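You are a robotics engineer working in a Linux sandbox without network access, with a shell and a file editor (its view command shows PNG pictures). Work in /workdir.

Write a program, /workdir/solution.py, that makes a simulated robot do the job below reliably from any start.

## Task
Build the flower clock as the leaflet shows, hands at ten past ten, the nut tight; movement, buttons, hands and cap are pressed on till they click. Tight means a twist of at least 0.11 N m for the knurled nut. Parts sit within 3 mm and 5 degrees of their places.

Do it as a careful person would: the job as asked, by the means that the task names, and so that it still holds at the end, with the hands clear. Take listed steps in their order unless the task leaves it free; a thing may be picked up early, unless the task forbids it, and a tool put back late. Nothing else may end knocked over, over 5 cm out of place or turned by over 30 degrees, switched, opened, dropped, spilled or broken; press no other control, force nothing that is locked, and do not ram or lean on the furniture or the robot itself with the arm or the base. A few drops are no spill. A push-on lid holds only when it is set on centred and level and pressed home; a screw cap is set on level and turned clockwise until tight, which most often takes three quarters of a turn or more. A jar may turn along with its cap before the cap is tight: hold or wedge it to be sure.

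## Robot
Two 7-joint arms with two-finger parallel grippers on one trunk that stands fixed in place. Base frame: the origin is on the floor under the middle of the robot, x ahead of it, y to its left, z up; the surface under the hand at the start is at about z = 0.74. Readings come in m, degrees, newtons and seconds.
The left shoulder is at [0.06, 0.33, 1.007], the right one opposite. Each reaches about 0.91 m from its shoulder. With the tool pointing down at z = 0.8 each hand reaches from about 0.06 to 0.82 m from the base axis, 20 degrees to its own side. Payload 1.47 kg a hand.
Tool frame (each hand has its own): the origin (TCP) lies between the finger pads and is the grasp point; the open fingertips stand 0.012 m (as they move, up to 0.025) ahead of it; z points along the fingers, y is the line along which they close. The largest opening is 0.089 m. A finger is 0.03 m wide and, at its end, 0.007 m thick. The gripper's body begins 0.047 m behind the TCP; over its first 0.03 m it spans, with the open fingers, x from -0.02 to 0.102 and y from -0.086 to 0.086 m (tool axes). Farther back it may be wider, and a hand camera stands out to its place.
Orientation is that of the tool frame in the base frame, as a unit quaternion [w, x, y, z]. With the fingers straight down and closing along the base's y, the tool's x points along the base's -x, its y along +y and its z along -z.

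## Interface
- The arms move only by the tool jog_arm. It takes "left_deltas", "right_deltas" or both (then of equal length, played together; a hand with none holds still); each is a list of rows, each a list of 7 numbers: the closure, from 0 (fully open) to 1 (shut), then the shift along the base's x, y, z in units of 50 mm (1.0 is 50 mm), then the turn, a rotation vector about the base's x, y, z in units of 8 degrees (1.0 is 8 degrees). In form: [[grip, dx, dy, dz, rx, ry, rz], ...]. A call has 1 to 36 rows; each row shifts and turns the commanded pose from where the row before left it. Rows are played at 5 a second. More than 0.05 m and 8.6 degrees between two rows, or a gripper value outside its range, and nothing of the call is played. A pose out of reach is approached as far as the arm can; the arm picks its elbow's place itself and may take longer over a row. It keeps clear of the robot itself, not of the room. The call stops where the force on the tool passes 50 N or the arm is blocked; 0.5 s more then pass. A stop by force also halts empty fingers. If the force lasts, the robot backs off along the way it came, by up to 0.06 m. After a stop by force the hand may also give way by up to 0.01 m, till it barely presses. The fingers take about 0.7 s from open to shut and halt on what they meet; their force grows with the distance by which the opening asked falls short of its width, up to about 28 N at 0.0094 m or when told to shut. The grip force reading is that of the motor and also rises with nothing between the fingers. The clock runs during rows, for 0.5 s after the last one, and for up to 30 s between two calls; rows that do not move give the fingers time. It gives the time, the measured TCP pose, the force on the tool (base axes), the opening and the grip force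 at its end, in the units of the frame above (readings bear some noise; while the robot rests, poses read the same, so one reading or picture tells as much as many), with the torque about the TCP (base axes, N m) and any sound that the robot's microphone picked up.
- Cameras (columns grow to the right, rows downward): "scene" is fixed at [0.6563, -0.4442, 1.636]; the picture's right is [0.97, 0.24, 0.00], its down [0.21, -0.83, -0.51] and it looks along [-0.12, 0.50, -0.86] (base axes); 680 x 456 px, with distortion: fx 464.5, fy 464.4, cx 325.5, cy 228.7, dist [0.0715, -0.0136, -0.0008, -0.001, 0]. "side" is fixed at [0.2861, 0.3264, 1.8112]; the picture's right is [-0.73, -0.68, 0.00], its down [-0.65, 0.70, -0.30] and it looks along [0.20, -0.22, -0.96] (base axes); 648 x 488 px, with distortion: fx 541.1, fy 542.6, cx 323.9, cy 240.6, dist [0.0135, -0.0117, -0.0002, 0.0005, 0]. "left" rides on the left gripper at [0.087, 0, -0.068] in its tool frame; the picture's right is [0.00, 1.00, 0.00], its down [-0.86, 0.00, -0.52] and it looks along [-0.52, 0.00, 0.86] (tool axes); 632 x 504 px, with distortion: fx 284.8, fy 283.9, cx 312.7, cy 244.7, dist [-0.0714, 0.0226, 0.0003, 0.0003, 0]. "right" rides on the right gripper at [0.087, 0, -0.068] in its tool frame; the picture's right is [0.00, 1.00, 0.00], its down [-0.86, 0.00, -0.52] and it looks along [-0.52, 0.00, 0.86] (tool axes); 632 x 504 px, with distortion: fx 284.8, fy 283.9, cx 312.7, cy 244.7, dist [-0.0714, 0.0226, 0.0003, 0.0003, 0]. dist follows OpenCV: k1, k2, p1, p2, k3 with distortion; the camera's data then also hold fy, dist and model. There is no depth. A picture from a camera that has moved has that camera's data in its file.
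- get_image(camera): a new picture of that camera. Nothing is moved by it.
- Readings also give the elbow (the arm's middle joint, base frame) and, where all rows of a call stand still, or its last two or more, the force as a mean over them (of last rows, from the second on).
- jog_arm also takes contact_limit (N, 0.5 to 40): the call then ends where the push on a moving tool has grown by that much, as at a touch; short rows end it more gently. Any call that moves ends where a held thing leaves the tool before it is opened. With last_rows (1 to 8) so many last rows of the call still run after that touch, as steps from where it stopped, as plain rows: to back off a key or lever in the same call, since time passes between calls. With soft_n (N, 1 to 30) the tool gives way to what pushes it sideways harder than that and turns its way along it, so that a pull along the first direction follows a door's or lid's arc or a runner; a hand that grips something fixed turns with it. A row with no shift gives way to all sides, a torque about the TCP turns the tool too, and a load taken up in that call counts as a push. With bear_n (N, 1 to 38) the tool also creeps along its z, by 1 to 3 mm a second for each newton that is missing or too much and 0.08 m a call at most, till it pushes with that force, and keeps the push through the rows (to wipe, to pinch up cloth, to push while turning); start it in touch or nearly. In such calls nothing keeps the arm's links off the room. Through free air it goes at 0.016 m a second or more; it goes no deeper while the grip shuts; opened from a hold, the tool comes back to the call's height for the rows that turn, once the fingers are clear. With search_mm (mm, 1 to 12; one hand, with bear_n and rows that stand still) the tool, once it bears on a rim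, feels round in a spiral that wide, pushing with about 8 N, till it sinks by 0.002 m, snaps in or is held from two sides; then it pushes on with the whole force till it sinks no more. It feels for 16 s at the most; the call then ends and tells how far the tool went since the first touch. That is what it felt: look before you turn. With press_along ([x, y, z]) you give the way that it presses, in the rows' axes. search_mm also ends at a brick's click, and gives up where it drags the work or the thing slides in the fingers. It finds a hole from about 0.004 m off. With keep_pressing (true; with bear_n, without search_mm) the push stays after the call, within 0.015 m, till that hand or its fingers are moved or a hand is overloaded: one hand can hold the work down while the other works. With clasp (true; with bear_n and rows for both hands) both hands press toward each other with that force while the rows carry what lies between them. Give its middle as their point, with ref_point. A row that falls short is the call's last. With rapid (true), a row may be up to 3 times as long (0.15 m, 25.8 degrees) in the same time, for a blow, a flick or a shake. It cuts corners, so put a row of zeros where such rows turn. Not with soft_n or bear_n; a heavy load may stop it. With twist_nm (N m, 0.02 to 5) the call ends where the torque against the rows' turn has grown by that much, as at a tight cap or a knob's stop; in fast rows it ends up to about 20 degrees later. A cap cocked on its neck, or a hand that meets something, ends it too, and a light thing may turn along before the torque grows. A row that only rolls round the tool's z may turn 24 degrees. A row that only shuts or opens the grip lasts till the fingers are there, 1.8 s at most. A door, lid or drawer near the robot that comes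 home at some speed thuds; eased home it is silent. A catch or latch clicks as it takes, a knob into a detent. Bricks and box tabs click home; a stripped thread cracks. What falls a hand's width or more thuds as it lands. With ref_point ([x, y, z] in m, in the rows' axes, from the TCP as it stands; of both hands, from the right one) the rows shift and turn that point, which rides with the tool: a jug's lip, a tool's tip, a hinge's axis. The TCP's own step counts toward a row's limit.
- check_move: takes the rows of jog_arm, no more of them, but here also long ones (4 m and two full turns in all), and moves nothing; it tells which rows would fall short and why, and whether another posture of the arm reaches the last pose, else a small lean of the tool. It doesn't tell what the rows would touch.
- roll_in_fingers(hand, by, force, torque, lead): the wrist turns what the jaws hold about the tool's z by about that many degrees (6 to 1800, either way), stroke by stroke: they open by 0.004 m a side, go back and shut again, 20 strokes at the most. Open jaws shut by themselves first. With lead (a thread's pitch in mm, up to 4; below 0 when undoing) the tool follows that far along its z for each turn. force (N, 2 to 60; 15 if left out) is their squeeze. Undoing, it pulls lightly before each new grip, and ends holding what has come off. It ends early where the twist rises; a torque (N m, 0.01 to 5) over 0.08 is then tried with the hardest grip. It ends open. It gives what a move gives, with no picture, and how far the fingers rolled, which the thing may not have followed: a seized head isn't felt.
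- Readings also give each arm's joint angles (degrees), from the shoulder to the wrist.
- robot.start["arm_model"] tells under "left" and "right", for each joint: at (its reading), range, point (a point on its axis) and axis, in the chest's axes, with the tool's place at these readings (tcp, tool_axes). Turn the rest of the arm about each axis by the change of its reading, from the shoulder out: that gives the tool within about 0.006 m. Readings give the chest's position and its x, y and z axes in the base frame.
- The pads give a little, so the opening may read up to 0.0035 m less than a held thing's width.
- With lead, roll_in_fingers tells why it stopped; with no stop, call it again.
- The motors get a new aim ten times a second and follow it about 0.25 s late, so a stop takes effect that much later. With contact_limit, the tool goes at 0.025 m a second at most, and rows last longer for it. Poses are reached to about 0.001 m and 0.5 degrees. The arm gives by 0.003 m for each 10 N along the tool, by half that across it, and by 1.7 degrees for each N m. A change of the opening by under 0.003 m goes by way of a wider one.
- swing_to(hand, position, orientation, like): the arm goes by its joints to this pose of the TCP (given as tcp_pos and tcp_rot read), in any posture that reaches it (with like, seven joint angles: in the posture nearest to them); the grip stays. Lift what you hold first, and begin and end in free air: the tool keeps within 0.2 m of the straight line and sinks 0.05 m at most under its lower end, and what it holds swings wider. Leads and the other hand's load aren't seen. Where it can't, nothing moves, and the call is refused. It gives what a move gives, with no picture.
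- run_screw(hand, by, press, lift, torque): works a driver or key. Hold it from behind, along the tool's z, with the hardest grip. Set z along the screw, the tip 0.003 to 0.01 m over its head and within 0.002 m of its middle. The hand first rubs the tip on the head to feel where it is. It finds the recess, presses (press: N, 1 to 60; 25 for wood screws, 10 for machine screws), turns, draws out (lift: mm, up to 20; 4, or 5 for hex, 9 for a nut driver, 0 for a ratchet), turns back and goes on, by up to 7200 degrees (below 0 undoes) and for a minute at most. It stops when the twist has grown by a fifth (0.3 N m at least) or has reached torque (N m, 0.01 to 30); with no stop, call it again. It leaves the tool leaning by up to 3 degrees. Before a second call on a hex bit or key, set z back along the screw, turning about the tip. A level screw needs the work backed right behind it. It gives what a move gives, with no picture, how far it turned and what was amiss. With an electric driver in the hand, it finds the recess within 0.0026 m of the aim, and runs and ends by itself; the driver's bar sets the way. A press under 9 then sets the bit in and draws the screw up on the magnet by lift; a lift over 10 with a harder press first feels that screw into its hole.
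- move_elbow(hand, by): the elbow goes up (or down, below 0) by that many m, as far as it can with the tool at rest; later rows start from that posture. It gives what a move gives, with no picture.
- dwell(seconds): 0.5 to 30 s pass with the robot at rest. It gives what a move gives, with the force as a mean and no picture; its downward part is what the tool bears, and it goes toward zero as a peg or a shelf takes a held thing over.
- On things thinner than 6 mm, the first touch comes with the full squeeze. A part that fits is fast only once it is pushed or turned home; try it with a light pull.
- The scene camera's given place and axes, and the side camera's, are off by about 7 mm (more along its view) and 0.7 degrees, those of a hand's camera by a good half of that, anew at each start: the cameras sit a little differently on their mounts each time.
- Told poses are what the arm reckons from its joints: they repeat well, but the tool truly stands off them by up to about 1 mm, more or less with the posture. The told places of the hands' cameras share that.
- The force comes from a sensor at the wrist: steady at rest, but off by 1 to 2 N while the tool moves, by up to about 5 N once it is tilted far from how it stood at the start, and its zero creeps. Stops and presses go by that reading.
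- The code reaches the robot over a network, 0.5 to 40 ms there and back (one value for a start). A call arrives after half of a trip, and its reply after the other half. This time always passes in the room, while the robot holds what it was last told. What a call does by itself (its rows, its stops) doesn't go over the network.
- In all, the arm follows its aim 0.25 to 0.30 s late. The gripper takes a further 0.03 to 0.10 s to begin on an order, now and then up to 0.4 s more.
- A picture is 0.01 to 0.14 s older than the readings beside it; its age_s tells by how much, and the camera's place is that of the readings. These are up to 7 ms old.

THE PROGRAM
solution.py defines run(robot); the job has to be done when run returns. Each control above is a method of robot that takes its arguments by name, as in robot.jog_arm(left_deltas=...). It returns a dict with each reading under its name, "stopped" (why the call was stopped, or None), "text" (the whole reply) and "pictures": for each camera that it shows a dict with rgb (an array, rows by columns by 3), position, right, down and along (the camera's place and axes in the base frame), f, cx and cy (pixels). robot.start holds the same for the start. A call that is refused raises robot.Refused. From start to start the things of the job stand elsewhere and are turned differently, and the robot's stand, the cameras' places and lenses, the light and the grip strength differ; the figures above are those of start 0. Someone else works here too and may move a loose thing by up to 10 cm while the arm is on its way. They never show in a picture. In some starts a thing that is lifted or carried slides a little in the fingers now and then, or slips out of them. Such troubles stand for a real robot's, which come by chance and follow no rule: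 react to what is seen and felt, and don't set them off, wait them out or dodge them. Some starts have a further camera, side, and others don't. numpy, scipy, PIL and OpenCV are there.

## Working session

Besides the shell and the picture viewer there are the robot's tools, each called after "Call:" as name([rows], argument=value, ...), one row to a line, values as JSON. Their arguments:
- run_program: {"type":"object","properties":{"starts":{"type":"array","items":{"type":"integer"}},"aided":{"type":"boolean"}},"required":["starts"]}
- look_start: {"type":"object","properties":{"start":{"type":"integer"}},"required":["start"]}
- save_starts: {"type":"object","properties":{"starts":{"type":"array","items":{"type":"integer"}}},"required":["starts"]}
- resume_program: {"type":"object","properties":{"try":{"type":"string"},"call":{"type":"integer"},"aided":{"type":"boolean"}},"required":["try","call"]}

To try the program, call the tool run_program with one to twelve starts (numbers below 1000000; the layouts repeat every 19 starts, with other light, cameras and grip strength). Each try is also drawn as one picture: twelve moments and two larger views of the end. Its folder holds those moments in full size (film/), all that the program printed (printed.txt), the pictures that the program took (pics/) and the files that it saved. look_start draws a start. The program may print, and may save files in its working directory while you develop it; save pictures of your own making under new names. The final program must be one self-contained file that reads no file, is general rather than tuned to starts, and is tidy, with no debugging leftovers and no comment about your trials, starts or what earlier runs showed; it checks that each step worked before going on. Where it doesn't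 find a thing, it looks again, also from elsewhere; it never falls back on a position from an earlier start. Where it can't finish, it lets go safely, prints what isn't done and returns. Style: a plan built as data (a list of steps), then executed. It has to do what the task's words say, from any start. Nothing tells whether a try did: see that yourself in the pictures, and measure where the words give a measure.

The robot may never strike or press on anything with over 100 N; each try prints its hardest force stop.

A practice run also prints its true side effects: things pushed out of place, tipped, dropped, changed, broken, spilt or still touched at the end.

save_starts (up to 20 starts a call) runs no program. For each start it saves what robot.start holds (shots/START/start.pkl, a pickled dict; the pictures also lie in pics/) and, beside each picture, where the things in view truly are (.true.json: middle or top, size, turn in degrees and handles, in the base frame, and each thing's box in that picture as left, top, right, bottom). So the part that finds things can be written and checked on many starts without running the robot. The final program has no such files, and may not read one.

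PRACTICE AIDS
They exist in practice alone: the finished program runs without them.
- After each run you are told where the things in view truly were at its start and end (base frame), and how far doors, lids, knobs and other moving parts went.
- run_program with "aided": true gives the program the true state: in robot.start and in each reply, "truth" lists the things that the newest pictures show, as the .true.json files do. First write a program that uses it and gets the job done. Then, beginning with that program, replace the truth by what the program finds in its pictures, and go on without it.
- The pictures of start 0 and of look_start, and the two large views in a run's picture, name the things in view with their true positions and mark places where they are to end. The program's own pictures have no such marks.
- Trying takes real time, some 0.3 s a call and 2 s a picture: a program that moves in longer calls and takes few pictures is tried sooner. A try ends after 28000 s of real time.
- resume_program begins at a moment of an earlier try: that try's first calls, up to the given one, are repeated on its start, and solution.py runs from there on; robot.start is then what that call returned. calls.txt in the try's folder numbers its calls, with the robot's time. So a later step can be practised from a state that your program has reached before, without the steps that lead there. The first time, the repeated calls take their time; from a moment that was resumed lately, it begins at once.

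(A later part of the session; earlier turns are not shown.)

```bash
cd /workdir && wc -l src/*.py && cat src/a_head.py src/b_view.py
```

```text
  104 src/a_head.py
  211 src/b_view.py
  150 src/c_parts.py
   73 src/d_gripper.py
  334 src/e_scene.py
  210 src/f_arm.py
  143 src/g_planner.py
  550 src/h_builder.py
   48 src/i_plan.py
  120 src/z_dev.py
 1943 total
"""Builds the flower clock: movement, washers, dial, nut, twelve buttons, two hands and the cap.

Every part is found with the hand cameras by fitting its known shape to the edges in the pictures.
The job is a list of steps (make_plan); each step is carried out, checked and, if need be, repeated.
Lengths are in metres, angles in degrees, forces in newtons.
"""
import copy
import itertools
import re
from dataclasses import dataclass, replace
from functools import cached_property

import cv2
import numpy as np
from scipy.spatial.transform import Rotation

MM = 0.001
UP = np.array([0.0, 0.0, 1.0])


# ---------------------------------------------------------------- geometry

def unit(v):
    v = np.asarray(v, float)
    return v / max(np.linalg.norm(v), 1e-12)


def wrap(angle):
    return (angle + 180.0) % 360.0 - 180.0


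def heading(angle):
    return np.array([np.cos(np.radians(angle)), np.sin(np.radians(angle)), 0.0])


def azimuth(v):
    return float(np.degrees(np.arctan2(v[1], v[0])))


def flat(v):
    return float(np.hypot(v[0], v[1]))


def turn(rotation_vector):
    return cv2.Rodrigues(np.radians(np.asarray(rotation_vector, float)))[0]


def turn_of(matrix):
    return Rotation.from_matrix(matrix).as_rotvec(degrees=True)


class Pose:
    """A rigid frame: origin p, axes in the columns of R."""

    def __init__(self, p=(0, 0, 0), R=None):
        self.p = np.array(p, float)
        self.R = np.eye(3) if R is None else np.array(R, float)

    @classmethod
    def level(cls, p, yaw=0.0):
        return cls(p, turn(UP * yaw))

    def __call__(self, points):
        return np.asarray(points, float) @ self.R.T + self.p

    def __mul__(self, other):
        return Pose(self(other.p), self.R @ other.R)

    def inverse(self):
        return Pose(-self.R.T @ self.p, self.R.T)

    def shifted(self, by):
        return Pose(self.p + by, self.R)

    def nudged(self, step):
        """Shifted by step[:3] and turned about its origin by step[3:], both in the outer axes."""
        return Pose(self.p + step[:3], turn(step[3:]) @ self.R)

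    def levelled(self):
        """Set upright by the shortest turn."""
        return Pose(self.p, turn(unit(np.cross(self.R[:, 2], UP)) * self.tilt) @ self.R)

    @property
    def yaw(self):
        return azimuth(self.R[:, 0])

    @property
    def tilt(self):
        return float(np.degrees(np.arccos(np.clip(self.R[2, 2], -1, 1))))


def circle(radius, z=0.0, centre=(0, 0), count=72):
    a = np.linspace(0, 2 * np.pi, count, endpoint=False)
    return np.c_[centre[0] + radius * np.cos(a), centre[1] + radius * np.sin(a), np.full(count, z)]


def lathe(profile, centre=(0, 0), count=72):
    """Points of a round body; profile lists (radius, height) in mm."""
    return np.vstack([circle(r * MM, z * MM, centre, count) for r, z in profile])


def box(xs, ys, zs):
    """Corners of a box whose bounds are given in mm."""
    return np.array([(x, y, z) for x in xs for y in ys for z in zs]) * MM


# ---------------------------------------------------------------- pictures

MAT_RGB = np.array([85.0, 115.0, 99.0])
COLOURS = {  # ranges of hue, saturation and value, in a picture scaled so that the mat has MAT_RGB
    "mat": (138, 168, 0.16, 0.5, 0.1, 9), "dark": (0, 360, 0, 0.16, 0, 0.44), "red": (-10, 11, 0.4, 1, 0.25, 9),
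    "wood": (22, 34, 0.3, 0.65, 0.2, 9), "brass": (35, 52, 0.42, 1, 0.15, 9), "yellow": (39, 66, 0.28, 1, 0.2, 9),
    "purple": (252, 295, 0.13, 1, 0.15, 9), "pink": (322, 358, 0.12, 0.4, 0.35, 9), "blue": (192, 230, 0.15, 1, 0.2, 9),
    "brown": (6, 23, 0.14, 0.45, 0.15, 0.65), "green": (100, 136, 0.16, 0.6, 0.15, 0.7),
    "cream": (20, 80, 0.055, 0.25, 0.45, 9), "glare": (0, 360, 0, 0.4, 0.9, 9), "white": (0, 360, 0, 0.17, 0.55, 9),
    "pansy": (-70, 33, 0.18, 0.55, 0.2, 9), "slate": (195, 320, 0.04, 0.25, 0.25, 9), "rose": (300, 348, 0.2, 1, 0.2, 9),
    "umber": (-40, 70, 0, 0.38, 0, 0.33), "chestnut": (10, 26, 0.3, 0.62, 0.05, 0.34), "grey": (0, 360, 0, 0.17, 0, 9),
}


class View:
    """One picture with the pose of its camera, and a mask of what is hidden in it."""

    def __init__(self, picture, correction=Pose()):
        self.rgb = np.ascontiguousarray(picture["rgb"])
        u, _, vt = np.linalg.svd(np.array([picture["right"], picture["down"], picture["along"]]).T)
        self.told = Pose(picture["position"], u @ vt)
        self.camera = self.told * correction
        self.focal = np.array([picture["f"], picture.get("fy", picture["f"])])
        self.centre = np.array([picture["cx"], picture["cy"]])
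        self.distortion = np.array(picture.get("dist", np.zeros(5)), float)
        self.smooth = cv2.GaussianBlur(self.rgb.astype(np.float32), (0, 0), 0.7)
        self.hidden = np.zeros(self.rgb.shape[:2], np.uint8)
        self.colour_masks = {}

    @cached_property
    def hsv(self):
        hue, saturation, value = cv2.split(cv2.cvtColor(self.smooth[::4, ::4] / 255, cv2.COLOR_RGB2HSV))
        mat = self.smooth[::4, ::4][(abs(hue - 147) < 33) & (saturation > 0.17) & (value > 0.15)]
        gain = MAT_RGB / np.median(mat, axis=0) if len(mat) > 150 else 1.0
        return cv2.cvtColor((self.smooth * gain / 255).astype(np.float32), cv2.COLOR_RGB2HSV)

    @cached_property
    def gradient(self):
        shade = np.log(self.smooth + 25)
        return np.dstack([cv2.Sobel(shade, cv2.CV_32F, dx, 1 - dx) / 8 for dx in (1, 0)])

    def coloured(self, names):
        """A mask of the pixels that have one of the colours, given as words."""
        if names not in self.colour_masks:
            mask = np.zeros_like(self.hidden)
            for name in names.split():
                low, high = np.array(COLOURS[name][::2], float), np.array(COLOURS[name][1::2], float)
                mask |= cv2.inRange(self.hsv, low, high) | cv2.inRange(self.hsv, low + (360, 0, 0), high + (360, 0, 0))
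            self.colour_masks[names] = mask & 1
        return self.colour_masks[names]

    def scale(self, point):
        """Pixels per metre at a point."""
        return self.focal[0] / max((point - self.camera.p) @ self.camera.R[:, 2], 0.02)

    def project(self, points):
        """Pixels of points; those behind the camera or far to its side land outside the picture."""
        q = (np.asarray(points, float) - self.camera.p) @ self.camera.R
        depth = np.maximum(q[..., 2], 1e-3)
        x, y = q[..., 0] / depth, q[..., 1] / depth
        k1, k2, p1, p2, k3 = self.distortion
        r = np.minimum(x * x + y * y, 3.0)
        bent = [x * k + 2 * p1 * x * y + p2 * (r + 2 * x * x), y * k + p1 * (r + 2 * y * y) + 2 * p2 * x * y]
        return np.clip(np.stack(bent, -1), -20, 20) * self.focal + self.centre

    def on_plane(self, pixel, point, normal=UP):
        """Where a pixel's ray meets the plane through a point."""
        plain = (np.array(pixel, float).reshape(1, 1, 2) - self.centre) / self.focal
        ray = self.camera.R @ np.append(cv2.undistortPoints(plain, np.eye(3), self.distortion), 1.0)
        return self.camera.p + ray * ((point - self.camera.p) @ normal) / (ray @ normal)

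    def shows(self, pixels, hidden=None):
        """Which of the pixels lie inside the picture and are not hidden."""
        hidden = self.hidden if hidden is None else hidden
        column, row = np.moveaxis(np.round(pixels).astype(int), -1, 0)
        inside = (column > 3) & (row > 3) & (column < hidden.shape[1] - 4) & (row < hidden.shape[0] - 4)
        return inside & (hidden[row * inside, column * inside] == 0)

    def cover(self, mask, solid, margin):
        """Marks in mask what a convex solid hides, widened by margin pixels."""
        hull = cv2.convexHull(np.round(self.project(solid) * 8).astype(np.int32))
        cv2.fillConvexPoly(mask, hull, 1, shift=3)
        cv2.polylines(mask, [hull], True, 1, 2 * margin + 1, shift=3)

    def mask(self, solids, margin=0):
        mask = np.zeros_like(self.hidden)
        for solid in solids:
            self.cover(mask, solid, margin)
        return mask

    def outline(self, solids, behind=()):
        """Points on the outlines of convex solids (listed from front to back) that are not hidden
        behind other solids, their pixels, and the outward normals there."""
        hidden = self.hidden | self.mask(behind, 2)
        found = [(np.zeros((0, 3)), np.zeros((0, 2)), np.zeros((0, 2)))]
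        for solid in solids:
            q = (solid - self.camera.p) @ self.camera.R
            if q[:, 2].min() < 0.02:
                continue
            plain = (q[:, :2] / q[:, 2:] * self.focal).astype(np.float32)
            a = cv2.convexHull(plain, returnPoints=False).ravel()
            b = np.roll(a, -1)
            lengths = np.maximum(np.linalg.norm(plain[b] - plain[a], axis=1), 1e-6)
            ends = np.cumsum(lengths)
            count = int(np.clip(ends[-1] / 2, 8, 300))
            along = (np.arange(count) + 0.5) * ends[-1] / count
            k = np.minimum(np.searchsorted(ends, along), len(a) - 1)
            side = solid[b[k]] - solid[a[k]]
            points = solid[b[k]] - side * ((ends[k] - along) / lengths[k])[:, None]
            pixels = self.project(points)
            tangents = self.project(points + 0.01 * side) - pixels
            normals = tangents[:, ::-1] * [1, -1] / np.maximum(np.linalg.norm(tangents, axis=1), 1e-9)[:, None]
            seen = self.shows(pixels, hidden)
            found.append((points[seen], pixels[seen], normals[seen]))
            self.cover(hidden, solid, 1)
        return [np.vstack(column) for column in zip(*found)]

    def edges(self, pixels, normals, reach):
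        """Along each normal: the distance to the likeliest edge, its contrast, and whether it gets brighter."""
        t = np.arange(-reach - 1.5, reach + 1.6, 0.5)
        profile = sample(self.smooth, pixels[:, None] + normals[:, None] * t[:, None], cv2.INTER_CUBIC)
        change = profile[:, 2:] - profile[:, :-2]
        slope, t = np.linalg.norm(change, axis=2), t[1:-1]
        peak = (slope[:, 1:-1] >= slope[:, :-2]) & (slope[:, 1:-1] >= slope[:, 2:])
        merit = peak * np.sqrt(slope[:, 1:-1]) * np.exp(-(t[1:-1] / reach) ** 2)
        i, k = np.arange(len(pixels)), merit.argmax(1) + 1
        before, top, after = slope[i, k - 1], slope[i, k], slope[i, k + 1]
        distance = t[k] + np.clip(0.25 * (before - after) / np.minimum(before - 2 * top + after, -1e-6), -0.5, 0.5)
        return distance, top * (merit.max(1) > 0), np.sign(change[i, k].sum(1))

    def best_shift(self, pixels, normals, radius):
        """The shift of an outline, up to radius pixels, that lays most of it on edges; and how much (0 to 1)."""
        every = slice(None, None, 1 + len(pixels) // 160)
        pixels, normals = pixels[every], normals[every].astype(np.float32)
        steps = np.arange(-radius, radius + 1)
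        shifts = np.stack(np.meshgrid(steps, steps), -1).reshape(-1, 2)
        moved = np.clip(np.round(pixels).astype(int) + shifts[:, None], 0, np.array(self.hidden.shape[::-1]) - 1)
        g = self.gradient[moved[..., 1], moved[..., 0]]
        across = np.linalg.norm(g[..., :3] * normals[:, :1] + g[..., 3:] * normals[:, 1:], axis=2)
        along = np.linalg.norm(g[..., :3] * normals[:, 1:] - g[..., 3:] * normals[:, :1], axis=2)
        excess = np.maximum(across - 1.5 * along, 0)
        score = (excess / (excess + 0.06)).mean(1)
        best = np.argmax(score * (1 - 0.1 * (shifts ** 2).sum(1) / max(radius, 1) ** 2))
        return shifts[best], float(score[best])


def sample(image, pixels, how=cv2.INTER_LINEAR):
    pixels = np.asarray(pixels, np.float32)
    return cv2.remap(image, pixels[..., 0], pixels[..., 1], how, borderMode=cv2.BORDER_REPLICATE)


class Fit:
    """The pose at which a shape's outlines lie on the edges of the views, near a guess.

    spread gives the guess's doubt: three lengths and three angles along the given axes.
    support is the share of the visible outline that found an edge, count its number of points.
    """

    def __init__(self, views, shape, guess, spread, axes=np.eye(3), behind=(), reaches=(4, 3, 2, 2, 1.5)):
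        scale = np.zeros((7, 7))
        scale[:3, :3], scale[3:6, 3:6], scale[6, 6] = axes * spread[:3], axes * spread[3:], 0.3
        state = np.zeros(7)
        self.pose, self.support, self.count, self.bloom = guess, 0.0, 0, 0.0
        for reach in reaches:
            rows, misses, weights = self.measure(views, [self.pose(solid) for solid in shape], behind, reach)
            if len(misses) < 8:
                self.support = 0.0
                return
            slope = rows @ scale
            misses = misses + slope[:, :6] @ state[:6]
            for _ in range(5):
                w = weights / (1 + ((misses - slope @ state) / (0.25 * reach)) ** 2) / 0.6 ** 2
                normal = slope.T @ (slope * w[:, None]) + np.eye(7)
                state = np.linalg.solve(normal, slope.T @ (w * misses))
            self.pose = guess.nudged((scale @ state)[:6])
            self.support = float(np.mean((np.abs(misses - slope @ state) < 0.8) & (weights > 0.2)))
            self.count, self.bloom = len(misses), state[6] * scale[6, 6]

    def measure(self, views, solids, behind, reach):
        """For each outline point: how a shift, a turn and the bloom of bright areas move it across
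        the outline, how far the edge lies from it, and how much that edge counts."""
        rows, misses, weights = [np.zeros((0, 7))], [np.zeros(0)], [np.zeros(0)]
        for view in views:
            points, pixels, normals = view.outline(solids, behind)
            if len(points) == 0:
                continue
            distance, contrast, brighter = view.edges(pixels, normals, reach)
            shift = np.stack([((view.project(points + 1e-5 * e) - pixels) * normals).sum(1) / 1e-5
                              for e in np.eye(3)], 1)
            rows.append(np.c_[shift, np.radians(np.cross(points - self.pose.p, shift)), -brighter])
            misses.append(distance)
            weights.append(np.clip((contrast - 2) / 12, 0, 1))
        return np.vstack(rows), np.concatenate(misses), np.concatenate(weights)


def roughly(view, shape, guesses, radius, behind=(), normal=UP):
    """Of the guesses, each shifted across normal by up to radius pixels, the one that lies best on edges."""
    best, best_score = guesses[0], 0.0
    for guess in guesses:
        points, pixels, normals = view.outline([guess(solid) for solid in shape], behind)
        if len(points) < 8:
            continue
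        shift, score = view.best_shift(pixels, normals, radius)
        if score > best_score:
            middle = points.mean(0)
            moved = view.on_plane(view.project(middle) + shift, middle, normal)
            best, best_score = guess.shifted(moved - middle), score
    return best, best_score
```

```bash
cd /workdir && cat src/c_parts.py src/d_gripper.py
```

```text
# ---------------------------------------------------------------- the board and the parts

# The work board; its origin is the middle of the mat, x points to the rail.
BOARD_THICKNESS = 9 * MM
MAT = box((-160, 160), (-420, 420), (0,))
RAIL = box((151, 159), (-420, 420), (0, 22))
DIAL_STAND = Pose((0, 0.3, 30.5 * MM))
WASHER_STANDS = (Pose((-0.12, 0.145, 8 * MM)), Pose((-0.06, 0.145, 8 * MM)))
FIXTURES = [RAIL, lathe([(52, 0), (52, 17)], DIAL_STAND.p),
            *(stand(box((-16, 16), (-5, 5), (-8, 0))) for stand in WASHER_STANDS),
            *(box((40, 135), (y - 4, y + 4), (0, 8)) for y in (-275, -310))]
WORK_AREA = np.array([(-0.29, -0.58), (0.40, 0.50)])
# The leaflet is a tent card; its origin is the middle of its front edge.
LEAFLET = np.array([(x, y, z) for x, z in [(0, 0), (165, 270), (330, 0)] for y in (-215, 215)]) * MM


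@dataclass(eq=False)
class Grip:
    """A way to hold a part."""
    width: float
    sites: list                 # (point between the pads, the tool's yaw), in the part's frame
    bite: float                 # how far the fingertips should reach past that point ...
    least_bite: float           # ... and how far they must
    clearance: float            # between the fingertips and what lies under them
    floor: float = None         # a height on the part that they must also clear
    leans: tuple = (0,)
    offsets: tuple = (0,)       # of that point along the tool's x, in mm
    gentle: bool = False
    play: float = 6 * MM        # between each open finger and the part


@dataclass(eq=False)
class Kind:
    """What a part looks like and how it is held. Its origin is the middle of its underside;
    the dial's lies in its face."""
    name: str
    shape: list                 # convex solids and printed patches whose outlines show, from front to back
    body: list                  # convex solids that fill it
    paint: list                 # (points on its top, the colours they have)
    mark: str                   # the colour by which it is first spotted ...
    mark_size: float            # ... the length of that spot ...
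    mark_at: tuple              # ... and its place on the part
    radius: float
    height: float
    grip: Grip = None           # for fitting it
    carry: Grip = None          # for bringing it to a better place
    round: bool = False
    tumbles: bool = False       # it may lie on its side or its back
    swivel: int = 0             # how far it may turn unawares, when it is held by a round hub
    stands: tuple = ()          # the places on the board where alone it may be put down

    @property
    def small(self):
        return self.radius < 20 * MM

    def swivelled(self, pose):
        return [pose * Pose.level((0, 0, 0), yaw) for yaw in range(-self.swivel, self.swivel + 1, 3)]


def on_dial(hour, radius, z=0.0):
    """A point at an hour mark, in the dial's frame (x toward twelve, z up from the face)."""
    return heading(-30.0 * hour) * radius + UP * z


def ring(radius, z, x=0.0):
    return circle(radius * MM, z * MM, (x * MM, 0), 16)


def all_round(z):
    return [(UP * z, yaw) for yaw in range(0, 360, 15)]


def lengthwise(z):
    return [(UP * z, 180), (UP * z, 0)]


LEANS, OFFSETS = (0, 12, 24, 36, 48, -12, -22), (0, 5, -5, 9, -9)
BRASSY = "brass yellow glare"


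def round_part(name, profile, hole, paint, mark, tips):
    """A turned part, gripped with the fingertips tips mm above its underside."""
    radius, height = max(r for r, _ in profile) * MM, profile[-1][1] * MM
    body, thick = [lathe(profile, count=36)], height > 5 * MM
    grip = Grip(2 * radius, all_round(height / 2), height / 2 - tips * MM, -1 * MM, 2.5 * MM, 0.0, LEANS[:3], OFFSETS)
    if not thick:
        grip = replace(grip, least_bite=2.2 * MM, clearance=1.5 * MM, floor=None, leans=(0,), gentle=True)
    carry = replace(grip, clearance=0.8 * MM, floor=None, leans=LEANS)
    return Kind(name, ([lathe([(hole, height / MM)], count=24)] if hole else []) + body, body,
                [(ring(r, height / MM), colours) for r, colours in paint], mark, 2 * radius, (0, 0, 0.8 * height),
                radius, height, grip, carry, round=True, tumbles=thick, stands=() if thick else WASHER_STANDS)


def button(colour, flower_radius, flower):
    kind = round_part(colour + " button", [(11.9, 0), (11.9, 9.2), (11.6, 9.9), (10.9, 10.2)], 0,
                      [(10.4, colour + " glare"), (flower_radius, flower)], colour, 3)
    kind.shape.insert(0, lathe([(11.6, 9.9)], count=36))
    return kind


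def clock_hand(name, colour, hole, blade):
    length, hub = blade[-1][0], lathe([(7.05, 0), (7.05, 4.8)], count=32)
    outline = np.array([(x, side * y, 2.5) for x, y in blade for side in (1, -1)]) * MM
    paint = [(box(np.linspace(0.3, 0.7, 6) * length, (-2, 2), (2.5,)), colour), (ring(4.8, 4.8), colour + " dark")]
    grip = Grip(14.1 * MM, lengthwise(2.4 * MM), 4 * MM, 0.0, 0.8 * MM, 0.0, offsets=OFFSETS[:3])
    return Kind(name, [lathe([(hole, 4.8)], count=16), hub[32:], outline, hub], [hub, outline], paint, colour,
                length * MM, (0.38 * length * MM, 0, 3 * MM), 7.05 * MM, 4.8 * MM, grip, replace(grip, leans=LEANS),
                swivel=15)


PEG_CIRCLE = 72 * MM
PEGS = [lathe([(3, 0), (3, 2.8), (2.1, 3.7)], on_dial(hour, PEG_CIRCLE), 16) for hour in range(12)]
DIAL_PRINT = [np.array([(56, 0, 0), (38, 8, 0), (38, -8, 0)]) * MM] + [
    Pose.level((0, 0, 0), 30 * hour)(box((47, 55), (-0.8, 0.8), (0,))) for hour in range(1, 12)]
DIAL_DISC = lathe([(95, 0), (95, -6.6)], count=144)
BY_TWO_PEGS = Grip(78 * MM, [(on_dial(hour, 62.35 * MM, 2 * MM), -30 * hour) for hour in range(12)],
                   4 * MM, 0.0, 0.0, 0.0, offsets=(8,), play=3.5 * MM)
DIAL = Kind("dial", PEGS + DIAL_PRINT + [lathe([(4.15, 0)], count=24), DIAL_DISC],
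            PEGS + [DIAL_DISC, lathe([(10, -13.5), (10, -6.6)], count=12)],
            [(ring(89, 0), "cream white glare"), (ring(2.5, 0, 44), "red")], "red", 18 * MM, (44 * MM, 0, 0),
            95 * MM, 0.0, BY_TWO_PEGS, replace(BY_TWO_PEGS), stands=(DIAL_STAND,))

FRAME = box((-33.85, 33.85), (-33.85, 33.85), (13.4,))
CASE_RIM = [lathe([(70.1, 25)], count=16), lathe([(78, 0), (78, 25)], count=144)]
HANGER = [lathe([(6, 1.8)], (0.1102, 0), 24), lathe([(10.95, 1.8)], (0.1102, 0), 36), box((78, 99), (-6.7, 6.7), (1.8,))]
CASE = Kind("case", [box((28.65, 33.85), (-9, 9), (13.4,)), box((-28.65, 28.65), (-28.65, 28.65), (13.4,)), FRAME,
                     box((66, 76.5), (-12.9, 12.9), (25,))] + CASE_RIM + HANGER,
            [lathe([(78, 8)], count=24), FRAME] + HANGER + [
                Pose.level((0, 0, 0), yaw)(box((69, 78), (-15, 15), (0, 25))) for yaw in np.arange(0, 360, 22.5)],
            [(ring(74, 25), "wood"), (ring(8.5, 1.8, 110.2), BRASSY)], "wood", 156 * MM, (0, 0, 15 * MM), 78 * MM, 25 * MM)

SHAFT = [lathe([(r, low), (r, high)], count=16)
         for r, low, high in [(1, 45.5, 49.8), (1.6, 40, 45.5), (2.3, 30, 40), (4, 14.1, 29.3)]]
HOUSING = [box((28, 40), (-8, 8), (0, 12)), box((-28, 28), (-28, 28), (0, 14.1))]
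MOVEMENT = Kind("movement", SHAFT + [HOUSING[1][1::2]] + HOUSING, SHAFT + HOUSING,
                [(ring(21, 14.1), "grey umber slate"), (ring(3, 12, 35), "red")], "red", 18 * MM, (34 * MM, 0, 9 * MM),
                28 * MM, 14.1 * MM, Grip(56 * MM, lengthwise(10.5 * MM), 3.5 * MM, 2 * MM, 2 * MM, offsets=OFFSETS[:3]),
                Grip(8 * MM, all_round(23 * MM), 5 * MM, 0.0, 2 * MM, 16.2 * MM, LEANS, OFFSETS))

RUBBER_WASHER = round_part("rubber washer", [(13, 0), (13, 1.8)], 4.33, [(8, "dark umber")], "dark umber", -5)
BRASS_WASHER = round_part("brass washer", [(11, 0), (11, 1.6)], 4.33, [(7.5, BRASSY)], "brass yellow", -3)
NUT = round_part("nut", [(12.37, 0), (12.37, 8)], 4.05, [(6.5, BRASSY)], "brass yellow", 2.5)
NUT.grip = replace(NUT.grip, leans=(0,), offsets=(0,))
CAP = round_part("cap", [(6.3, 0), (6.3, 8), (5.85, 9.15), (4.8, 9.6)], 0, [(3, BRASSY)], "brass yellow", 3)
BUTTONS = [button("purple", 1.6, "cream yellow brass wood"), button("yellow", 5, "pansy"),
           button("pink", 2.5, "slate"), button("blue", 4.5, "rose")]
HOUR_HAND = clock_hand("hour hand", "brown chestnut", 2.49, [(7, 2.95), (16, 6.95), (25.9, 5.6), (40.1, 0)])
MINUTE_HAND = clock_hand("minute hand", "green", 1.86, [(7, 2.6), (22.9, 5.46), (36.7, 4.36), (56.2, 0)])


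# ---------------------------------------------------------------- the gripper

OPEN = 88.8 * MM
CAMERA_MOUNT = Pose((0.0864, 0, -0.068), turn((0, -31.12, 0)) @ turn((0, 0, 90)))


def tip_reach(width):
    """How far the fingertips stand ahead of the TCP; they swing forward as they close."""
    return 55 * MM * np.cos(np.arcsin((35.465 * MM - (OPEN - width) / 2) / (55 * MM))) - 30.04 * MM


def pointing_down(yaw, lean=0.0):
    """Tool axes with the camera looking toward yaw; a positive lean raises the camera's side."""
    return turn(UP * yaw) @ turn((0, 180 + lean, 0))


def slab(half_width, ys, zs, corner):
    """A plate across y with rounded corners; sizes in mm."""
    arc = [(corner * (np.cos(a) - 1), corner * (np.sin(a) - 1)) for a in np.radians([0, 22.5, 45, 67.5, 90])]
    return np.array([(side * (half_width + x), y, end) for side in (1, -1) for y in ys
                     for x, z in arc for end in (zs[0] - z, zs[1] + z)]) * MM


FINGER = [slab(14.85, (0.05, 1.7), (-40.7, -1.35), 3.5), slab(16.87, (1.7, 6.07), (-41.7, -1.67), 3.7),
          box((-9.1, 9.1), (6.07, 12.8), (-46, -13.4))]


def both_sides(solids, width):
    return [(solid + (0.3 * MM, width / 2, tip_reach(width))) * (1, side, 1) for side in (1, -1) for solid in solids]


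def linkage(width):
    """Solids, in the tool's frame, that enclose what the hand's camera sees behind the fingers."""
    knuckle = box((-16, 17), (4, 19), (-41, -52)) + (0, width / 2, tip_reach(width))
    link = np.vstack([knuckle, box((-16, 17), (9, 66), (-58, -62))])
    return [link, link * (1, -1, 1), box((-20, 20), (-70, 70), (-45, -60))]


class HandView(View):
    """A picture from a hand's camera, with the tool's pose and with the fingers masked."""

    def __init__(self, picture, width, correction=None):
        super().__init__(picture, correction or Pose())
        self.picture, self.width = picture, width
        self.tool = self.told * CAMERA_MOUNT.inverse()
        gripper = both_sides(FINGER, width) + linkage(width)
        self.hidden = self.mask([self.tool(solid) for solid in gripper], 2 if correction else 16)

    def unmasked(self):
        """For a held part, which lies in front of the fingers."""
        view = copy.copy(self)
        view.hidden = np.zeros_like(self.hidden)
        return view


def camera_correction(view, level):
    """Where a hand's camera truly sits, relative to its told place, or None if the fingers are unclear.

    The seen pose of a level thing gives the camera's tilt; the open fingers give the rest.
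    """
    view.camera = Pose(view.camera.p, turn(np.degrees(np.cross(level.R[:, 2], UP))) @ view.camera.R)
    fingers, along = both_sides(FINGER, view.width), view.camera.R[:, 2]
    view.hidden = view.mask([view.tool(solid) for solid in linkage(view.width)], 12)
    guesses = [view.tool.shifted(along * depth * MM) for depth in range(-14, 15, 2)]
    seen = roughly(view, fingers, guesses, 24, normal=along)[0]
    for rim in (9, 5, 5):
        inside = cv2.erode(view.mask([seen(solid) for solid in fingers]), np.ones((rim, rim), np.uint8))
        view.hidden = inside | view.mask([seen(solid) for solid in linkage(view.width)], 2)
        fit = Fit([view], fingers, Pose(seen.p, view.tool.R), [3 * MM] * 3 + [0.01, 0.01, 0.5])
        seen = fit.pose
    return view.told.inverse() * view.tool * seen.inverse() * view.camera if fit.support > 0.7 else None
```

```bash
cd /workdir && cat src/e_scene.py
```

```text
# ---------------------------------------------------------------- the table and what lies on it

CELL = 2 * MM
MAP_X, MAP_Y = np.arange(0.15, 1.2, CELL), np.arange(-0.75, 0.85, CELL)
GRID = np.dstack([*np.meshgrid(MAP_X, MAP_Y, indexing="ij"), np.zeros((len(MAP_X), len(MAP_Y)))])
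NOMINAL_MAT_HEIGHT = 0.749
RESTING_LEVELS = np.array([-9, 0, 8, 17, 23.3, 31.3]) * MM  # table, mat, blocks, stand, movement, dial
FOUND = 0.45                # the least score of a match
TURNED_OVER = turn((180, 0, 0))


def cells(points):
    """Rows and columns of the map's cells under points."""
    index = np.round((np.asarray(points)[..., :2] - (MAP_X[0], MAP_Y[0])) / CELL).astype(int)
    return np.clip(index[..., 0], 0, len(MAP_X) - 1), np.clip(index[..., 1], 0, len(MAP_Y) - 1)


def stamp(heights, solids):
    """The height map raised to the tops of the solids."""
    heights = heights.copy()
    for solid in solids:
        row, column = cells(solid)
        patch = heights[row.min():row.max() + 1, column.min():column.max() + 1]
        corners = np.c_[column - column.min(), row - row.min()].astype(np.int32)
        np.maximum(patch, cv2.fillConvexPoly(np.zeros_like(patch), cv2.convexHull(corners), solid[:, 2].max()), patch)
    return heights


def from_above(view, image, z, hidden=None):
    """An image of the view laid onto the map at height z; NaN where the view shows nothing."""
    pixels = view.project(GRID + UP * z)
    return np.where(view.shows(pixels, hidden), sample(image.astype(np.float32), pixels), np.nan)


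def disc(size):
    return cv2.getStructuringElement(cv2.MORPH_ELLIPSE, (size, size))


@dataclass(eq=False)
class Thing:
    """A part as it was last seen. score tells how well it matched, scale from how near it was seen."""
    kind: Kind
    pose: Pose
    score: float = 1.0
    scale: float = 0.0

    @property
    def middle(self):
        return self.pose(UP * self.kind.height / 2)

    @property
    def mark(self):
        return self.pose(self.kind.mark_at)

    @property
    def body(self):
        return [self.pose(solid) for solid in self.kind.body]

    @property
    def upright(self):
        return self.pose.tilt < 15

    @property
    def doubtful(self):
        """Shadows and wood can pass for a plain part, though not for a flowered button."""
        return self.score < 0.7 and self.kind not in BUTTONS

    def turned_over(self):
        return replace(self, pose=self.pose * Pose(UP * self.kind.height, TURNED_OVER))

    def overlaps(self, other):
        reach = 0.8 * min(self.kind.radius + other.kind.radius, 25 * MM)
        same_mark = self.kind is other.kind and flat(self.mark - other.mark) < 15 * MM
        return same_mark or np.linalg.norm(self.middle - other.middle) < reach


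def paint_share(view, paint, pose, hidden=None):
    """How much of its paint a part shows at a pose: the least share among its patches."""
    shares = []
    for points, colours in paint:
        pixels = view.project(pose(points))
        column, row = np.round(pixels[view.shows(pixels, hidden)]).astype(int).T
        shares.append(view.coloured(colours)[row, column].mean() if len(row) > 2 else 0.2)
    return min(shares)


def judge(view, kind, fit, behind=()):
    """The thing that a fit stands for, scored by its edges and its colours."""
    thing = Thing(kind, fit.pose, scale=view.scale(fit.pose.p))
    hidden = view.hidden | view.mask(behind)
    share = paint_share(view, kind.paint, thing.pose, hidden)
    if kind in BUTTONS and share < 0.35:
        inside = (view.mask(thing.body) & ~hidden) > 0
        share = max(share, min(0.45, view.coloured(kind.mark)[inside].sum() / (inside.sum() + 1)))
        plain = paint_share(view, [(ring(r, kind.height / MM), kind.mark + " glare") for r in (5.5, 10)], fit.pose, hidden)
        facing = fit.pose.R[:, 2] @ unit(view.camera.p - thing.middle) > 0.4
        if facing and plain > 0.8 and paint_share(view, kind.paint[1:], fit.pose, hidden) < 0.1:
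            thing, share = thing.turned_over(), 0.55
        elif thing.pose.tilt > 90:
            thing = thing.turned_over()
    if kind is NUT and thing.pose.tilt > 90:
        thing = thing.turned_over()
    in_view = min(1.0, fit.count / (0.45 * np.pi * kind.radius * thing.scale))
    misfit = max(abs(fit.bloom) - 0.4, 0) if kind.small else 0.0
    thing.score = fit.support * min(1.0, 0.25 + share) * np.sqrt(in_view) / (1 + misfit)
    thing.dbg=(round(fit.support,2),round(share,2),round(in_view,2),round(fit.bloom,2))
    return thing


def distinctness(view, thing, hidden):
    """How well a small part stands out as a whole: inside the picture and, if it is of one colour,
    filled with that colour and not surrounded by it."""
    kind, middle = thing.kind, Pose(thing.middle)
    if view.shows(view.project(np.vstack(thing.body)), np.zeros_like(hidden)).mean() < 0.8:
        return 0.0
    if kind in BUTTONS or not kind.round:
        return 1.0
    outline = view.outline(thing.body)[0] - middle.p
    filled = paint_share(view, [(np.vstack([0.55 * outline, 0.8 * outline]), kind.mark + " glare")], middle, hidden)
    spilt = paint_share(view, [(np.vstack([1.4 * outline, 1.6 * outline]), kind.mark)], middle, hidden)
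    return min(1.0, filled / 0.75) * min(1.0, 1.08 - spilt)


def match_level(view, kind, pixel, level, behind):
    """The best match for a level part whose mark shows at a pixel."""
    mark = view.on_plane(pixel, UP * (level + kind.mark_at[2]))
    if kind is CASE:
        mark = roughly(view, CASE_RIM, [Pose(mark - kind.mark_at)], 24)[0](kind.mark_at)
    yaws = [0] if kind.round else range(0, 360, 4 if kind is CASE else 8)
    guesses = [Pose.level(mark, yaw) * Pose(-np.array(kind.mark_at)) for yaw in yaws]
    if not kind.round:
        shares = [paint_share(view, kind.paint, guess) + 0.2 * paint_share(view, kind.paint[:1], guess)
                  for guess in guesses]
        if max(shares) < 0.3:
            return Thing(kind, guesses[0], 0.0)
        enough = min(sorted(shares)[-5], 0.85 * max(shares))
        guesses = [guess for guess, share in zip(guesses, shares) if share >= max(enough, 0.2)]
    guess = roughly(view, kind.shape, guesses, int(min(7 * MM * view.scale(mark), 24)) + 1, behind)[0]
    spread = [3 * MM, 3 * MM, 1 * MM if kind in (DIAL, CASE) else 0.2 * MM, 0.01, 0.01, 0.01 if kind.round else 5]
    reaches = (8, 6, 4, 3, 2, 1.5) if not kind.small else (3, 2, 1.5)
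    return judge(view, kind, Fit([view], kind.shape, guess, spread, behind=behind, reaches=reaches), behind)


def fit_freely(views, kind, pose, behind, reaches=(3, 2, 1.5)):
    """A round part fitted in all its freedoms."""
    fit = Fit(views, kind.shape, pose, [3 * MM, 3 * MM, 3 * MM, 12, 12, 0.01], pose.R, behind, reaches)
    return judge(views[-1], kind, fit, behind)


def match_tumbled(view, kind, pixel, level, behind):
    """The best match, around a pixel, for a round part that leans, or lies on its side, at a level."""
    guesses = []
    for tilt, yaw in [(0, 0)] + [(tilt, yaw) for tilt in (25, 47, 69, 90, 115) for yaw in range(0, 360, 24)]:
        R = turn(UP * yaw) @ turn((0, tilt, 0))
        height = kind.radius * np.sin(np.radians(tilt)) + kind.height / 2 * abs(R[2, 2])
        middle = view.on_plane(pixel, UP * (level + height))
        if R[:, 2] @ (view.camera.p - middle) > 0:
            guesses.append(Pose(middle - R[:, 2] * kind.height / 2, R))
    radius = int(4 * MM * view.scale(guesses[0].p)) + 1
    shifted = sorted((roughly(view, kind.shape, [guess], radius, behind) for guess in guesses), key=lambda s: -s[1])
    thing = max((fit_freely([view], kind, pose, behind) for pose, _ in shifted[:6]), key=lambda thing: thing.score)
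    if not 12 < thing.pose.tilt < 168:
        thing.pose = thing.pose.shifted(view.on_plane(view.project(thing.middle), UP * (level + kind.height / 2)) - thing.middle)
    return thing


class Scene:
    """The board, the leaflet, the clock as far as it is built, and the loose parts as they were last seen."""

    def __init__(self):
        self.things = []
        self.board = self.leaflet = self.fixed = self.clock = None

    @property
    def mat_height(self):
        return self.board.p[2]

    def locate_board(self, views, height=NOMINAL_MAT_HEIGHT, height_doubt=5 * MM):
        """Finds the board by its green mat, and the leaflet behind it; tells whether the whole mat was seen."""
        green = np.any([from_above(view, view.coloured("mat"), height) > 0.5 for view in views], 0).astype(np.uint8)
        _, labels, stats, _ = cv2.connectedComponentsWithStats(cv2.morphologyEx(green, cv2.MORPH_OPEN, disc(5)))
        if len(stats) < 2:
            return False
        mat = np.argwhere(labels == 1 + stats[1:, cv2.CC_STAT_AREA].argmax()).astype(np.float32)
        middle, size, angle = cv2.minAreaRect(mat)
        if not np.allclose(sorted(size), np.ptp(MAT, axis=0)[:2] / CELL, rtol=0.15):
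            return False
        guess = Pose.level((*(np.array(middle) * CELL + (MAP_X[0], MAP_Y[0])), height),
                           (angle + (90 if size[0] > size[1] else 0) + 90) % 180 - 90)
        self.board = Fit(views, [RAIL[1::2], MAT], guess, [10 * MM, 10 * MM, height_doubt, 0.01, 0.01, 2],
                         reaches=(12, 8, 6, 4, 3, 2)).pose
        self.leaflet = self.locate_leaflet(views)
        x, y, _ = np.moveaxis(self.leaflet.inverse()(GRID), -1, 0)
        depth, half_width, top = LEAFLET[3]
        tent = np.maximum(1 - abs(x / depth - 1), 0) * top * (abs(y) < half_width)
        self.fixed = stamp((self.leaflet.p[2] + tent).astype(np.float32), map(self.board, [MAT] + FIXTURES))
        return True

    def locate_leaflet(self, views):
        """Its front edge is the line behind the rail where the table gives way to something paler."""
        evidence = []
        for view in views:
            hidden = view.hidden | view.mask([self.board(RAIL), self.board(MAT)], 2)
            shade = from_above(view, np.log(view.smooth.mean(2) + 25), self.mat_height - BOARD_THICKNESS, hidden)
            rise = np.roll(shade, -2, 0) + np.roll(shade, -3, 0) - 2 * np.roll(shade, 2, 0)
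            evidence.append(np.clip([rise, 2 * (np.roll(shade, -4, 0) - np.nanmedian(shade))], -0.5, 0.5))
        merit = (np.nansum(evidence, 0) / (np.isfinite(evidence).sum(0) + 0.5)).sum(0)
        middles = self.board(box(np.arange(165, 300, 2), np.arange(-260, 260, 4), (-BOARD_THICKNESS / MM,)))
        poses = [Pose.level((0, 0, 0), self.board.yaw + yaw) for yaw in range(-15, 16)]
        scores = np.array([merit[cells(middles[:, None] + np.linspace(*pose(LEAFLET[:2]), 108))].sum(1) for pose in poses])
        best_pose, best_middle = np.unravel_index(scores.argmax(), scores.shape)
        return poses[best_pose].shifted(middles[best_middle])

    def solids(self, without=None, least_radius=0.0, doubtful=True):
        things = [thing for thing in self.things if doubtful or not thing.doubtful] + [self.clock] * (self.clock is not None)
        return [solid for thing in things if thing is not without and thing.kind.radius > least_radius
                for solid in thing.body]

    def forget(self, thing):
        self.things = [other for other in self.things if other is not thing]

    def known(self, kind):
        return sorted((thing for thing in self.things if thing.kind is kind), key=lambda thing: -thing.score)

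    def on_stand(self, thing):
        return any(flat(self.board(stand.p) - thing.pose.p) < max(thing.kind.radius / 2, 15 * MM) for stand in thing.kind.stands)

    def in_the_way(self, point, level):
        """The solids near a point that stand higher than a level and may hide what lies there."""
        return [solid for solid in self.solids(least_radius=20 * MM) + [self.board(RAIL)]
                if solid[:, 2].max() > level + 3 * MM
                and np.all(abs(point - solid.mean(0))[:2] < np.ptp(solid, axis=0)[:2] / 2 + 50 * MM)]

    def rail_mask(self, view):
        return view.mask([self.board(box((151, 159), (y, y + 70), (0, 22))) for y in range(-420, 420, 70)], 1)

    def spots(self, view, kind, hidden):
        """Of the patches of a part's mark colour that have about the right size: the middle and how full they are."""
        mask = cv2.morphologyEx(view.coloured(kind.mark) & ~hidden, cv2.MORPH_CLOSE, disc(3))
        if kind in (RUBBER_WASHER, HOUR_HAND, MINUTE_HAND, CASE):
            mask = cv2.morphologyEx(mask, cv2.MORPH_OPEN, disc(3))
        patches = [cv2.connectedComponentsWithStats(mask & ~rail)[2][1:] for rail in (hidden, self.rail_mask(view))]
        for x, y, w, h, area in np.unique(np.vstack(patches), axis=0):
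            if area < 14:
                continue
            pixel = (x + (w - 1) / 2, y + (h - 1) / 2)
            point = view.on_plane(pixel, self.board.p + UP * kind.mark_at[2])
            size, on_board = kind.mark_size * view.scale(point), self.board.inverse()(point)[:2]
            if 0.45 < max(w, h) / size < 2.2 and np.all((on_board > WORK_AREA[0]) & (on_board < WORK_AREA[1])):
                yield pixel, point, area / size ** 2

    def levels(self, view, kind, pixel, ground):
        """The heights at which a part whose mark shows at a pixel could rest."""
        if kind in (DIAL, CASE):
            return [self.mat_height + (DIAL_STAND.p[2] if kind is DIAL else 0)]
        reach = max(kind.mark_size / 2, kind.radius) / MM
        footprint = np.vstack([ring(share * reach, 0) for share in (0, 0.5, 1)])

        levels = []
        for level in self.mat_height + RESTING_LEVELS:
            under = ground[cells(view.on_plane(pixel, UP * (level + kind.mark_at[2])) + footprint)]
            under = under[abs(under - level) < 1.1 * MM]
            if len(under) > 0.1 * len(footprint):
                levels.append(float(under.max()))
        return levels

    def detect(self, view, kinds, near=None, radius=0.0, tumbled=BUTTONS):
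        """The parts of these kinds that a picture shows, near a point or anywhere."""
        large = self.solids(least_radius=20 * MM) if max(kind.radius for kind in kinds) < 20 * MM else []
        ground = stamp(self.fixed, large)
        small = [solid for solid in large if np.ptp(solid, axis=0)[:2].max() < 60 * MM]
        hidden = view.hidden | view.mask(small + [self.leaflet(LEAFLET)], 2)
        found, unclear = [], []
        for kind in kinds:
            marks = [thing.mark for thing in self.known(kind) if near is not None and thing.upright]
            expected = [(view.project(mark), mark, 0.0) for mark in marks if view.shows(view.project(mark[None]))[0]]
            for pixel, point, fill in [*self.spots(view, kind, hidden), *expected]:
                if near is not None and flat(point - near) > radius + kind.radius:
                    continue
                levels = self.levels(view, kind, pixel, ground)
                matches = [match_level(view, kind, pixel, level, self.in_the_way(point, level) if large else [])
                           for level in levels]
                for thing, level in zip(matches, levels):
                    bearing = ground[cells(thing.pose(ring(0.4 * kind.radius / MM, 0)))].max()
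                    thing.score *= 1.0 if kind is DIAL or abs(bearing - level) < 0.2 * MM else 0.8
                    thing.score *= 0.85 if kind.stands and not self.on_stand(thing) else 1.0
                found += sorted(matches, key=lambda thing: thing.score)[-1:]
                if kind.tumbles and kind in tumbled and levels and fill > 0.2:
                    unclear.append((kind, pixel, point, levels[0]))
        for kind, pixel, point, level in unclear:
            spot = view.on_plane(pixel, UP * (level + kind.height))
            if not any(flat(thing.middle - spot) < 12 * MM and thing.score > 0.75 for thing in found):
                thing = match_tumbled(view, kind, pixel, level, self.in_the_way(point, level + 10 * MM))
                thing.score *= 0.9
                found.append(thing)
        for thing in found:
            if thing.kind.small and thing.score > FOUND:
                thing.score *= distinctness(view, thing, view.hidden | self.rail_mask(view))
        best = []
        for thing in sorted(found, key=lambda thing: -thing.score):
            if thing.score > FOUND and not any(thing.overlaps(other) for other in best):
                best.append(thing)
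        return best

    def review(self, view, kinds, thing):
        """Renews, from a close picture, what lies around a thing; returns it as it lies now, if it is still there."""
        large = [thing.kind] if not thing.kind.small else []
        self.things = [other for other in self.things if other is not thing or not large]
        self.note(self.detect(view, large, thing.pose.p, 0.14) if large else [])
        small = [kind for kind in kinds if kind.small]
        seen = self.detect(view, small, thing.pose.p, 0.14, BUTTONS + [thing.kind])
        self.things = [other for other in self.things if other is not thing and (
            other.kind not in small or flat(other.middle - thing.middle) > 50 * MM
            or not view.shows(view.project(other.middle[None]))[0])]
        self.note(seen)
        here = [other for other in self.known(thing.kind) if flat(other.middle - thing.middle) < 25 * MM]
        return here[0] if here else None

    def note(self, things):
        """Enters what was seen; of two things in one place, the one that was seen better stays."""
        for thing in things:
            rivals = [other for other in self.things if thing.overlaps(other)]
            if all(thing.score ** 3 * thing.scale > other.score ** 3 * other.scale for other in rivals):
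                self.things = [other for other in self.things if other not in rivals] + [thing]


def assembly(base, parts):
    """The clock as one kind of thing: its base with the parts, given as (kind, pose on the base), fitted to it."""
    shape = [pose(solid) for kind, pose in parts for solid in kind.shape]
    shape = sorted((solid for solid in shape if solid[:, 2].max() > 0), key=lambda solid: -solid[:, 2].max())
    return replace(base, shape=shape + base.shape,
                   body=base.body + [pose(solid) for kind, pose in parts for solid in kind.body])
```

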